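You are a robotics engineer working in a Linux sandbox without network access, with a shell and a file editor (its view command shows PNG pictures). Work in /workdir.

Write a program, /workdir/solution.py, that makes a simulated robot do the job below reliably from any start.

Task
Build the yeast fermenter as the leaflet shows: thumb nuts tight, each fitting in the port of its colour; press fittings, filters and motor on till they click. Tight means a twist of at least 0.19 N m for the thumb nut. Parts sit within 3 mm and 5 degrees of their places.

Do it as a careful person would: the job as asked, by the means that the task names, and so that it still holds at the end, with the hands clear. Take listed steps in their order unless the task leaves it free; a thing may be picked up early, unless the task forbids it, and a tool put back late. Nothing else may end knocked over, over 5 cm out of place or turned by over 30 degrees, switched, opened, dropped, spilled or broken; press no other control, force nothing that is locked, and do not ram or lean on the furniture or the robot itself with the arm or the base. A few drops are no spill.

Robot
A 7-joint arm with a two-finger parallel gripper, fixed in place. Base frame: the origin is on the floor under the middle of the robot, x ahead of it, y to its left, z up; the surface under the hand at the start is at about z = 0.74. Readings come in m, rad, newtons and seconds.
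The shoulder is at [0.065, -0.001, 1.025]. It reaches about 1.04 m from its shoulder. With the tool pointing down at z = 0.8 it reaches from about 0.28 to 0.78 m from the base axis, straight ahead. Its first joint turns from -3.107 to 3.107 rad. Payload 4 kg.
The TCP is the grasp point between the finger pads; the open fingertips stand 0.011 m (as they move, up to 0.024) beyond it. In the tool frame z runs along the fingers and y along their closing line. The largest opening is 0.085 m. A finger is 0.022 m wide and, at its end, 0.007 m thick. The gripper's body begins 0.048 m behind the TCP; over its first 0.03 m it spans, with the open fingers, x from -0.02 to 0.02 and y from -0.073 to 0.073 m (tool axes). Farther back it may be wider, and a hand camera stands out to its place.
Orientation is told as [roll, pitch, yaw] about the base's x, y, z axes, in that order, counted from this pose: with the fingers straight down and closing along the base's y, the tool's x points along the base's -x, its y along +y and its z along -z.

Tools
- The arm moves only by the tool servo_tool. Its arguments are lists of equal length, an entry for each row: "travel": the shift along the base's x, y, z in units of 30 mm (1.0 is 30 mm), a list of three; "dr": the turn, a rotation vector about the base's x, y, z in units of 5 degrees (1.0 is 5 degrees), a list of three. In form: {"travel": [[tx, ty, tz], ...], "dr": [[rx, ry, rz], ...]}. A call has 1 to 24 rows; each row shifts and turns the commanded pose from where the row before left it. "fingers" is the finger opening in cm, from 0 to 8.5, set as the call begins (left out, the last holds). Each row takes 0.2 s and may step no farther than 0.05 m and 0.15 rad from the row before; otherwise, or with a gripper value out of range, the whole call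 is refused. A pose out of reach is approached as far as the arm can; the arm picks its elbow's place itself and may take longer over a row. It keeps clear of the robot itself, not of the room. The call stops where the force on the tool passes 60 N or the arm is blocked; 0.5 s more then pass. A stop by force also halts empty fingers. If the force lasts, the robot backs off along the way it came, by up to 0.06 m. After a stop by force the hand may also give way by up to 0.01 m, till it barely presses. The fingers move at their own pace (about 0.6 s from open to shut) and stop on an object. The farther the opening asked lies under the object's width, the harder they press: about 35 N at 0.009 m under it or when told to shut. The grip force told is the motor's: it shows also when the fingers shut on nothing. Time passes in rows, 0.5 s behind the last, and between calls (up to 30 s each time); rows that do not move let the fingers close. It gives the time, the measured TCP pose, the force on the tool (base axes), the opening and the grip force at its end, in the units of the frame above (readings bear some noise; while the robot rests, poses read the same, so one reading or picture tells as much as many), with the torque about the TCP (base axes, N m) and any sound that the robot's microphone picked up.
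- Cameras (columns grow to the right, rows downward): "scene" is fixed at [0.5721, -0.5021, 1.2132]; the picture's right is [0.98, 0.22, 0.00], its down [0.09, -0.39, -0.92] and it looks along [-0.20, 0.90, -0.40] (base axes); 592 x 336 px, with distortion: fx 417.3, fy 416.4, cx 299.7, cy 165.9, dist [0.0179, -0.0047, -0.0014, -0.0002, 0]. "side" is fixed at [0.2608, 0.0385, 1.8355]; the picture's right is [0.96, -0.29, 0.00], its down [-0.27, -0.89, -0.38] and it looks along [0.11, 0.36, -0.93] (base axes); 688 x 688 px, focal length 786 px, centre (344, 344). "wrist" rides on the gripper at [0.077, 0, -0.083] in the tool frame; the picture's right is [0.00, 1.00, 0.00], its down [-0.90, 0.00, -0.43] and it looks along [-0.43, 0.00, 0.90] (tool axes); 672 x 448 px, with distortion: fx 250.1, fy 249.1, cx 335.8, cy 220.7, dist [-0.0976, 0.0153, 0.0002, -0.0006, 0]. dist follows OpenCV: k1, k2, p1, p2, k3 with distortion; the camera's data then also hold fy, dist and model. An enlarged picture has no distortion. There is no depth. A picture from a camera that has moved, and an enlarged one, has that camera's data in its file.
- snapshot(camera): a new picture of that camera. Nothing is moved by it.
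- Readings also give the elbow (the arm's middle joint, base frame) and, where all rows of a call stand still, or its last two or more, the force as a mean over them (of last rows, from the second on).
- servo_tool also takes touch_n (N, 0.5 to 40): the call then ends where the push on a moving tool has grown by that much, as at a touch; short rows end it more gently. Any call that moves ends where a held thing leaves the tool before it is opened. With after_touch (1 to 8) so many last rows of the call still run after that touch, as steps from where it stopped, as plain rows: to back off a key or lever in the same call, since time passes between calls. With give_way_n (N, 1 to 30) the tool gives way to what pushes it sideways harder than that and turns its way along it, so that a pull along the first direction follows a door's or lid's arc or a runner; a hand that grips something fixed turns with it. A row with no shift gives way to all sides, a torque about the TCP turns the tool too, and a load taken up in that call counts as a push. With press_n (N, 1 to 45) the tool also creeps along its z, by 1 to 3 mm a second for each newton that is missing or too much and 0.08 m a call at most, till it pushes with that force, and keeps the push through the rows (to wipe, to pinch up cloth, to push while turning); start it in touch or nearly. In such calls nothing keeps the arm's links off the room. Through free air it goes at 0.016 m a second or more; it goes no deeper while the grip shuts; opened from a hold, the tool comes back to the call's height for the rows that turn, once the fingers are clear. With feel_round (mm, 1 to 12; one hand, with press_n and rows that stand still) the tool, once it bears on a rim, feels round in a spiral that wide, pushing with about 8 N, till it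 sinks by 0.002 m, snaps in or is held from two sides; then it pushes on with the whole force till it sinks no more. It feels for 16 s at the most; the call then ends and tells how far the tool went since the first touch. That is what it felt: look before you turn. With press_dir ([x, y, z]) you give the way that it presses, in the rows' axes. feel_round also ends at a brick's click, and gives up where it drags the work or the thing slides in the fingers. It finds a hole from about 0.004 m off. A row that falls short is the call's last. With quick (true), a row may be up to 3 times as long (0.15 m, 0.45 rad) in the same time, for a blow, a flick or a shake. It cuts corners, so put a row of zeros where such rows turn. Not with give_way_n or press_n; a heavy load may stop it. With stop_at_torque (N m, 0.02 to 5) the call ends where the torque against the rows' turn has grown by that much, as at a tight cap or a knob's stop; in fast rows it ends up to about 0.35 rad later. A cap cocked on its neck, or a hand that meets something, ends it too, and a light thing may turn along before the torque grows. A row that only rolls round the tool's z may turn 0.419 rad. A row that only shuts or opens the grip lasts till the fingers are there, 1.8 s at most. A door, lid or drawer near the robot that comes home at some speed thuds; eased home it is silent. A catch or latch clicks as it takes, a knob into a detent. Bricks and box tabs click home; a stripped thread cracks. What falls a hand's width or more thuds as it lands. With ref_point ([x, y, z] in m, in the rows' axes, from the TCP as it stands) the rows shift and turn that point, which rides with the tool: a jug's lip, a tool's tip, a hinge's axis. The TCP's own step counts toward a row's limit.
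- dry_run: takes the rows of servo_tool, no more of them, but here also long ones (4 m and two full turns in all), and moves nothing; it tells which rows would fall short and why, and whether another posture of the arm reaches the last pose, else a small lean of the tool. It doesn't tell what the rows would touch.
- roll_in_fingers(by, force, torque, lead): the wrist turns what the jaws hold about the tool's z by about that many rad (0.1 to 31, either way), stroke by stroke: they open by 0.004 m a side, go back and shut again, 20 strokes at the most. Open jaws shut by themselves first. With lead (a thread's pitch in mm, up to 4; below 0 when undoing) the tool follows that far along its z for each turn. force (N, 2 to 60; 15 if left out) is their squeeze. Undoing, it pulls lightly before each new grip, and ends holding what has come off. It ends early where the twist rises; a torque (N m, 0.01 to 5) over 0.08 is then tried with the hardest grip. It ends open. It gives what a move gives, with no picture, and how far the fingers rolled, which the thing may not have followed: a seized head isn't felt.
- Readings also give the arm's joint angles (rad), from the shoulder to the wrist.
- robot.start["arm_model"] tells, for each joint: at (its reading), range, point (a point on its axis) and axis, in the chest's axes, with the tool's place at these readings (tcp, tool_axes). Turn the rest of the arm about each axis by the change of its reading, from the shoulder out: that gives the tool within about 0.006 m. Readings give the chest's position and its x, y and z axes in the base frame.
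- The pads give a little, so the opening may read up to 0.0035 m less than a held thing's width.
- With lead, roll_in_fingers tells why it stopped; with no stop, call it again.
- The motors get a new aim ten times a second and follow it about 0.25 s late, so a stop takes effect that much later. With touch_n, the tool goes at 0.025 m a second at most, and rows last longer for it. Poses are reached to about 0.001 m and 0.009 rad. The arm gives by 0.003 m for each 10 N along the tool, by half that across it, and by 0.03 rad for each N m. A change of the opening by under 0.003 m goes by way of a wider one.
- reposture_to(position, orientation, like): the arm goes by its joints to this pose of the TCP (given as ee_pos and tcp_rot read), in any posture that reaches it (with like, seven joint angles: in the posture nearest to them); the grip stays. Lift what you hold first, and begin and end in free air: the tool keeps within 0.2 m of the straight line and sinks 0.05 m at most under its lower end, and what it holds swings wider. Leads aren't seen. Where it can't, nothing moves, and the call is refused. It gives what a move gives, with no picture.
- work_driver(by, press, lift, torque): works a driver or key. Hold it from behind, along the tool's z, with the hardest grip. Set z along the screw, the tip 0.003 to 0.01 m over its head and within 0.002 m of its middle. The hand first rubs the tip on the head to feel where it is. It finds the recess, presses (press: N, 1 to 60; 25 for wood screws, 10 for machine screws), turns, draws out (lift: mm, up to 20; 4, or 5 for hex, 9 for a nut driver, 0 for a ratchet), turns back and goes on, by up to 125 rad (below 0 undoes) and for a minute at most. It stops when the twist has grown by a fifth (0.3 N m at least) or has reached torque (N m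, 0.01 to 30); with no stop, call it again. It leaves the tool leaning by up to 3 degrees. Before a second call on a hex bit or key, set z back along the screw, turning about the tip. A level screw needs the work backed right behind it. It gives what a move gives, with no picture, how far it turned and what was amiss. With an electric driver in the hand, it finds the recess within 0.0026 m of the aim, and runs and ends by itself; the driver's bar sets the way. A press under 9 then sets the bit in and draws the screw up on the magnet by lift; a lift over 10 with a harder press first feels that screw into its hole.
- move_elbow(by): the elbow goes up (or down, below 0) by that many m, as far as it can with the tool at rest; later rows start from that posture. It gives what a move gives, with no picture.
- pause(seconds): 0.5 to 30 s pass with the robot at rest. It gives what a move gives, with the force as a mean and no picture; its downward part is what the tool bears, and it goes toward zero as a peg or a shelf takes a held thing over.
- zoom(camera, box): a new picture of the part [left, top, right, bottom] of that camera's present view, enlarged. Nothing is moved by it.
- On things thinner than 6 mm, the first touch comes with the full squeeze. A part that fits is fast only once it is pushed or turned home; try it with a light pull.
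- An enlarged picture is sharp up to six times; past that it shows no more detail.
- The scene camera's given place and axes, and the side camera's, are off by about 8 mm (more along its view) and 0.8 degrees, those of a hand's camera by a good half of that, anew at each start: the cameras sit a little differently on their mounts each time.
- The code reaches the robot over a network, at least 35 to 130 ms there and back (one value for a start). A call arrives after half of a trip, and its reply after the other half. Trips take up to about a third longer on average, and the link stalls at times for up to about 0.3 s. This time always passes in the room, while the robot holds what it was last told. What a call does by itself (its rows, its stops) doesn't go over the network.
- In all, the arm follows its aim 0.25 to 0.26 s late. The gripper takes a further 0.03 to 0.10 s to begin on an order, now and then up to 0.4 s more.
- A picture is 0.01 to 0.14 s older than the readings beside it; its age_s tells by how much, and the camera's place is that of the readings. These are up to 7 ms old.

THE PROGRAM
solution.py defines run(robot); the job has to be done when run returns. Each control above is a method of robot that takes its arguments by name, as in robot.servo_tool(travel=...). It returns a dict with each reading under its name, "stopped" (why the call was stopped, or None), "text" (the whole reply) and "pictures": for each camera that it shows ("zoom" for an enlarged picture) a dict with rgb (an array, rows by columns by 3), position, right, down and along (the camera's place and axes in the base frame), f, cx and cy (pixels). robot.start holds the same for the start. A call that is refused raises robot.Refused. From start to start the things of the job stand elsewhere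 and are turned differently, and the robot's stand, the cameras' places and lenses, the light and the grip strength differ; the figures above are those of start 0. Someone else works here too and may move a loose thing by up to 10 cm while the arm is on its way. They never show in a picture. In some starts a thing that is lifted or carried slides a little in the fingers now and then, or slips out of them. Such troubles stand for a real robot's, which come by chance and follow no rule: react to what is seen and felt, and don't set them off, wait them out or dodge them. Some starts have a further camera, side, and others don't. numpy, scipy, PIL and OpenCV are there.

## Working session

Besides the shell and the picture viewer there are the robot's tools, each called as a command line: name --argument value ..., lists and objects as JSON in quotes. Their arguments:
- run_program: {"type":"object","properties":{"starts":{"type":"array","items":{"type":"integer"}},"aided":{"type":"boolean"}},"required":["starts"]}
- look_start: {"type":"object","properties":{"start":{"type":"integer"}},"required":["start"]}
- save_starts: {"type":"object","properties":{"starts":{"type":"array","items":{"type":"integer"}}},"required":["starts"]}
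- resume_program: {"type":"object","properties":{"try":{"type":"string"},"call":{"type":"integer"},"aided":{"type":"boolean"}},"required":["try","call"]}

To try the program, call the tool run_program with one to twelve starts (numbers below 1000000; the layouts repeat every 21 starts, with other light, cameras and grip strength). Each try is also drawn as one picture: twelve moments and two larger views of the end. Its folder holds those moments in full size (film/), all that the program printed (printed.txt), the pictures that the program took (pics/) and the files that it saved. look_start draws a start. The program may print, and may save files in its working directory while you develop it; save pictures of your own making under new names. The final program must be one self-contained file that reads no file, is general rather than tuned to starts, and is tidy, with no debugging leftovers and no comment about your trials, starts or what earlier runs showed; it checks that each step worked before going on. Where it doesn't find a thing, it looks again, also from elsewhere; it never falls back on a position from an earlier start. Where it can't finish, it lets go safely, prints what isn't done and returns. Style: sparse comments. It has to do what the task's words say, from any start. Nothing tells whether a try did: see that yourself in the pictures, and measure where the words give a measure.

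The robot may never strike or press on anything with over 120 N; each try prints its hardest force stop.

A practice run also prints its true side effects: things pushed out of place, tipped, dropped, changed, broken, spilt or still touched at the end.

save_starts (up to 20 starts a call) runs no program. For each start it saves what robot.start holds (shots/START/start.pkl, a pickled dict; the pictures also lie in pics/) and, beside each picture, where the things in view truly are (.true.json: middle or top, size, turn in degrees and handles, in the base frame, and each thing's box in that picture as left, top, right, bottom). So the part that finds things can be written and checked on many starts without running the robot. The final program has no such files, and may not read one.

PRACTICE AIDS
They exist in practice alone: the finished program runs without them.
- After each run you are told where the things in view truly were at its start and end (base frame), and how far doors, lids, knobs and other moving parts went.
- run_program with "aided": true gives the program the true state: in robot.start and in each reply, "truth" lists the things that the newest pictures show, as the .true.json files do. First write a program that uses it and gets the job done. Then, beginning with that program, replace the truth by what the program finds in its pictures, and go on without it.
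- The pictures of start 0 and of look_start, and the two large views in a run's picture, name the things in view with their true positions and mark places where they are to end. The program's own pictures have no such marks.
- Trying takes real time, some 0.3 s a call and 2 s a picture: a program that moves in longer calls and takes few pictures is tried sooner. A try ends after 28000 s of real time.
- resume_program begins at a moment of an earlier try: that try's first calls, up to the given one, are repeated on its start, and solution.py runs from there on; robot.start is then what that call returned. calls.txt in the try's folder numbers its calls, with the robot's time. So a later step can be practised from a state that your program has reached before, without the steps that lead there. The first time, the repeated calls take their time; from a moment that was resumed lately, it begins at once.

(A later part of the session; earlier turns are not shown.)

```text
start 19: the program ran to its end; ended at 53 s after 49 calls; force stops 0; side effects: none; picture: runs/011_start19/film.png
truly, at the start (base frame, m): stirrer shaft middle [0.49, 0.219, 0.811], turned -47.0 degrees; impeller middle [0.445, 0.113, 0.755], turned -41.0 degrees; impeller middle [0.506, 0.061, 0.755], turned -41.0 degrees; spacer sleeve middle [0.551, 0.022, 0.762], turned -41.0 degrees; glass cylinder middle [0.318, 0.562, 0.8], turned -60.0 degrees; baffle cage middle [0.171, 0.691, 0.79], turned 149.0 degrees; rim gasket middle [0.039, 0.558, 0.746], turned -35.0 degrees; head plate middle [0.178, 0.426, 0.754], turned -58.0 degrees; thumb nut middle [0.272, 0.249, 0.748], turned -110.0 degrees; thumb nut middle [0.274, 0.316, 0.748], turned -149.0 degrees; thumb nut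 middle [0.467, -0.02, 0.748], turned -122.0 degrees; acidity probe middle [0.614, 0.274, 0.829], turned -44.0 degrees; oxygen probe middle [0.65, 0.239, 0.829], turned -44.0 degrees; temperature probe middle [0.685, 0.204, 0.829], turned -44.0 degrees; sparger tube middle [0.721, 0.169, 0.829], turned -44.0 degrees; condenser middle [0.528, 0.179, 0.792], turned -47.0 degrees
truly, at the end (base frame, m): stirrer shaft middle [0.49, 0.219, 0.811], turned -47.0 degrees; impeller middle [0.445, 0.113, 0.755], turned -41.0 degrees; impeller middle [0.506, 0.061, 0.755], turned -41.0 degrees; spacer sleeve middle [0.551, 0.022, 0.762], turned -41.0 degrees; glass cylinder middle [0.318, 0.562, 0.8], turned -60.0 degrees; baffle cage middle [0.171, 0.691, 0.79], turned 149.0 degrees; rim gasket middle [0.039, 0.558, 0.746], turned -35.0 degrees; head plate middle [0.178, 0.426, 0.754], turned -58.0 degrees; thumb nut middle [0.272, 0.249, 0.748], turned -110.0 degrees; thumb nut middle [0.274, 0.316, 0.748], turned -149.0 degrees; thumb nut middle [0.467, -0.02, 0.748], turned -122.0 degrees; acidity probe middle [0.614, 0.274, 0.829], turned -44.0 degrees; oxygen probe middle [0.65, 0.239, 0.829], turned -44.0 degrees; temperature probe middle [0.685, 0.204, 0.829], turned -44.0 degrees; sparger tube middle [0.721, 0.169, 0.829], turned -44.0 degrees; condenser middle [0.528, 0.179, 0.792], turned -47.0 degrees
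-0.01, 0.01] w=40.4/0 j3,7=-0.5,-0.0  
  #2 t=7/7 servo2 {} p=[501.1, 62.4, 1122.7] F=[0.04, -0.09, 0.0] T=[0.0, 0.01, 0.0] w=40.4/0 j3,7=-0.5,0.0  
  #4 t=11/13 servo17 {} p=[170.7, 419.0, 847.7] F=[0.0, 0.2, -0.6] T=[0.04, 0.02, 0.01] w=40.4/0 j3,7=-0.7,-0.5  
  #5 t=12/15 servo2 {} p=[171.0, 418.8, 847.9] F=[0.1, -0.1, 0.39] T=[-0.02, -0.01, 0.0] w=40.4/0 j3,7=-0.7,-0.5  
  #7 t=16/21 servo14 {} p=[169.8, 418.9, 849.2] F=[0.4, -0.5, -1.3] T=[-0.03, 0.02, -0.04] w=40.4/0 j3,7=-1.1,0.8  
  #8 t=17/22 servo2 {} p=[169.7, 418.9, 849.4] F=[-0.02, -0.17, 0.18] T=[0.01, 0.01, -0.01] w=40.4/0 j3,7=-1.1,0.8  
  #10 t=20/27 servo10 {} p=[314.0, 507.2, 943.5] F=[0.6, -0.4, 0.2] T=[-0.03, 0.01, 0.0] w=40.4/0 j3,7=-1.0,0.6  
  #11 t=21/28 servo2 {} p=[313.8, 507.2, 943.7] F=[0.13, -0.09, -0.07] T=[0.01, 0.06, 0.0] w=40.4/0 j3,7=-1.0,0.6  
  #13 t=25/33 servo14 {} p=[84.8, 565.9, 945.3] F=[-0.6, -0.1, -0.6] T=[0.01, -0.02, 0.01] w=40.4/0 j3,7=-0.6,-1.3  
  #14 t=26/35 servo2 {} p=[84.9, 566.1, 945.4] F=[0.1, -0.06, 0.14] T=[0.04, 0.0, 0.0] w=40.4/0 j3,7=-0.6,-1.3  
  #16 t=29/39 servo10 {} p=[168.1, 418.1, 850.0] F=[-0.4, 0.8, -0.1] T=[-0.01, 0.01, 0.0] w=40.4/0 j3,7=-0.4,-1.9  
  #17 t=30/40 servo2 {} p=[168.0, 418.3, 850.2] F=[0.06, -0.11, -0.07] T=[-0.01, -0.03, 0.0] w=40.4/0 j3,7=-0.4,-1.9  
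  #19 t=34/45 servo16 {} p=[153.9, 360.7, 945.1] F=[-0.2, 0.6, -0.2] T=[-0.01, 0.0, -0.01] w=40.4/0 j3,7=-0.9,-0.4  
  #20 t=35/46 servo2 {} p=[154.0, 360.7, 945.2] F=[-0.01, -0.03, 0.01] T=[-0.02, 0.0, -0.03] w=40.4/0 j3,7=-0.9,-0.4  
  #22 t=38/50 servo7 {} p=[103.5, 462.7, 1021.4] F=[-0.1, -0.4, 0.1] T=[-0.01, -0.01, -0.02] w=40.4/0 j3,7=-1.0,-0.4  
  #23 t=39/51 servo2 {} p=[103.5, 462.5, 1021.3] F=[0.1, -0.09, -0.34] T=[0.0, 0.02, 0.0] w=40.4/0 j3,7=-1.0,-0.4  
  #29 t=42/62 servo7 {} p=[290.0, 401.8, 1022.2] F=[0.2, 0.8, -0.5] T=[0.01, 0.0, 0.0] w=40.4/0 j3,7=-0.9,-0.2  
  #30 t=43/63 servo2 {} p=[289.7, 401.8, 1022.3] F=[0.32, 0.08, -0.06] T=[0.01, -0.01, 0.0] w=40.4/0 j3,7=-0.9,-0.2  
  #36 t=46/71 servo7 {} p=[432.7, 279.8, 1023.0] F=[0.1, 0.4, 1.0] T=[0.06, -0.01, 0.01] w=40.4/0 j3,7=-0.7,-0.2  
  #37 t=47/72 servo2 {} p=[432.4, 279.8, 1024.0] F=[0.0, 0.17, -0.1] T=[0.0, -0.03, 0.05] w=40.4/0 j3,7=-0.7,-0.2  
  #43 t=51/82 servo7 {} p=[514.0, 103.8, 1022.0] F=[-0.2, 0.2, 1.1] T=[0.02, 0.04, -0.03] w=40.4/0 j3,7=-0.6,-0.2  
  #44 t=52/83 servo2 {} p=[513.8, 104.2, 1022.1] F=[-0.11, 0.27, 0.09] T=[-0.01, -0.02, -0.01] w=40.4/0 j3,7=-0.6,-0.2  
wall 1797875309.9609854

start 20: the program ran to its end; ended at 46 s after 49 calls; force stops 0; side effects: none; picture: runs/011_start20/film.png
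truly, at the start (base frame, m): stirrer shaft middle [0.485, 0.319, 0.811], turned -35.0 degrees; impeller middle [0.319, 0.263, 0.755], turned -44.0 degrees; impeller middle [0.377, 0.208, 0.755], turned -44.0 degrees; spacer sleeve middle [0.42, 0.167, 0.762], turned -44.0 degrees; glass cylinder middle [0.263, 0.671, 0.8], turned -103.0 degrees; baffle cage middle [0.125, 0.779, 0.79], turned 136.0 degrees; rim gasket middle [-0.009, 0.688, 0.746], turned 145.0 degrees; head plate middle [0.153, 0.521, 0.754], turned -45.0 degrees; thumb nut middle [0.29, 0.336, 0.748], turned -52.0 degrees; thumb nut middle [0.057, 0.585, 0.748], turned 114.0 degrees; thumb nut middle [0.553, 0.49, 0.748], turned 175.0 degrees; acidity probe middle [0.658, 0.383, 0.829], turned -61.0 degrees; oxygen probe middle [0.682, 0.339, 0.829], turned -61.0 degrees; temperature probe middle [0.706, 0.295, 0.829], turned -61.0 degrees; sparger tube middle [0.73, 0.251, 0.829], turned -61.0 degrees; condenser middle [0.53, 0.287, 0.792], turned -35.0 degrees
truly, at the end (base frame, m): stirrer shaft middle [0.485, 0.319, 0.811], turned -35.0 degrees; impeller middle [0.319, 0.263, 0.755], turned -44.0 degrees; impeller middle [0.377, 0.208, 0.755], turned -44.0 degrees; spacer sleeve middle [0.42, 0.167, 0.762], turned -44.0 degrees; glass cylinder middle [0.263, 0.671, 0.8], turned -103.0 degrees; baffle cage middle [0.125, 0.779, 0.79], turned 136.0 degrees; rim gasket middle [-0.009, 0.688, 0.746], turned 145.0 degrees; head plate middle [0.153, 0.521, 0.754], turned -45.0 degrees; thumb nut middle [0.29, 0.336, 0.748], turned -52.0 degrees; thumb nut middle [0.057, 0.585, 0.748], turned 114.0 degrees; thumb nut middle [0.553, 0.49, 0.748], turned 175.0 degrees; acidity probe middle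 [0.658, 0.383, 0.829], turned -61.0 degrees; oxygen probe middle [0.682, 0.339, 0.829], turned -61.0 degrees; temperature probe middle [0.706, 0.295, 0.829], turned -61.0 degrees; sparger tube middle [0.73, 0.251, 0.829], turned -61.0 degrees; condenser middle [0.53, 0.287, 0.792], turned -35.0 degrees
0.8, -0.3] T=[0.0, -0.02, 0.04] w=39.6/0 j3,7=0.0,0.0  
  #2 t=5/5 servo2 {} p=[208.7, 419.9, 1121.9] F=[-0.08, 0.14, -0.06] T=[0.0, 0.03, 0.02] w=39.6/0 j3,7=0.0,0.0  
  #4 t=8/11 servo10 {} p=[146.3, 510.7, 848.4] F=[-0.3, 0.0, 0.3] T=[0.03, 0.0, 0.02] w=39.6/0 j3,7=0.0,0.0  
  #5 t=9/12 servo2 {} p=[146.4, 510.8, 848.8] F=[-0.08, 0.06, 0.02] T=[-0.01, 0.01, 0.0] w=39.6/0 j3,7=0.0,0.0  
  #7 t=13/17 servo14 {} p=[144.9, 513.8, 849.0] F=[-0.7, -0.1, 0.3] T=[0.01, 0.02, -0.01] w=39.6/0 j3,7=-0.4,1.3  
  #8 t=14/19 servo2 {} p=[144.9, 513.8, 849.2] F=[-0.21, 0.33, -0.26] T=[0.01, 0.01, -0.01] w=39.6/0 j3,7=-0.4,1.3  
  #10 t=16/23 servo10 {} p=[281.8, 613.3, 945.8] F=[-0.2, 0.1, -0.4] T=[-0.02, 0.01, 0.0] w=39.6/0 j3,7=-0.2,0.9  
  #11 t=17/24 servo2 {} p=[282.0, 613.2, 946.1] F=[0.15, -0.04, 0.06] T=[0.03, 0.06, 0.0] w=39.6/0 j3,7=-0.2,0.9  
  #13 t=21/30 servo14 {} p=[47.5, 650.8, 942.4] F=[0.0, 0.4, 0.0] T=[0.01, 0.01, -0.02] w=39.6/0 j3,7=0.1,-1.0  
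  #14 t=22/32 servo2 {} p=[47.8, 650.8, 942.9] F=[0.14, 0.1, 0.32] T=[0.01, 0.02, 0.03] w=39.6/0 j3,7=0.1,-1.0  
  #16 t=25/37 servo10 {} p=[143.6, 512.7, 849.3] F=[-0.8, 0.7, -0.8] T=[0.04, 0.02, 0.02] w=39.6/0 j3,7=0.2,-1.4  
  #17 t=26/38 servo2 {} p=[143.7, 512.8, 849.4] F=[0.03, 0.1, -0.03] T=[0.02, -0.02, -0.01] w=39.6/0 j3,7=0.2,-1.4  
  #19 t=30/44 servo16 {} p=[135.4, 453.5, 945.3] F=[0.0, -0.9, 0.2] T=[0.0, 0.0, 0.0] w=39.6/0 j3,7=-0.1,-0.1  
  #20 t=31/46 servo2 {} p=[135.4, 453.5, 945.3] F=[-0.21, -0.03, 0.03] T=[-0.02, -0.03, -0.02] w=39.6/0 j3,7=-0.1,-0.1  
  #22 t=33/49 servo7 {} p=[31.3, 464.2, 1021.8] F=[0.6, -0.1, 0.2] T=[-0.02, -0.02, -0.02] w=39.6/0 j3,7=-0.3,-0.1  
  #23 t=34/50 servo2 {} p=[31.5, 464.2, 1021.7] F=[-0.02, 0.21, -0.07] T=[0.01, -0.02, -0.01] w=39.6/0 j3,7=-0.3,-0.1  
  #29 t=37/62 servo7 {} p=[224.0, 435.7, 1019.6] F=[-0.1, -0.2, 0.5] T=[0.04, 0.03, -0.01] w=39.6/0 j3,7=-0.1,-0.0  
  #30 t=38/63 servo2 {} p=[223.5, 435.8, 1019.8] F=[-0.11, 0.02, -0.17] T=[0.02, 0.0, 0.0] w=39.6/0 j3,7=-0.1,-0.0  
  #36 t=41/76 servo7 {} p=[385.4, 331.0, 1020.2] F=[0.3, -0.2, 0.7] T=[0.0, 0.04, 0.03] w=39.6/0 j3,7=0.1,0.0  
  #37 t=42/77 servo2 {} p=[385.0, 331.2, 1020.4] F=[0.14, 0.25, -0.19] T=[0.01, 0.03, 0.01] w=39.6/0 j3,7=0.1,0.0  
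  #43 t=45/85 servo7 {} p=[493.8, 172.8, 1020.7] F=[-0.3, 0.3, 0.2] T=[0.03, -0.02, 0.0] w=39.6/0 j3,7=0.4,0.1  
  #44 t=46/86 servo2 {} p=[493.9, 172.9, 1020.8] F=[-0.07, -0.24, -0.1] T=[-0.05, 0.02, -0.02] w=39.6/0 j3,7=0.4,0.1  
wall 1797875275.4375691
```

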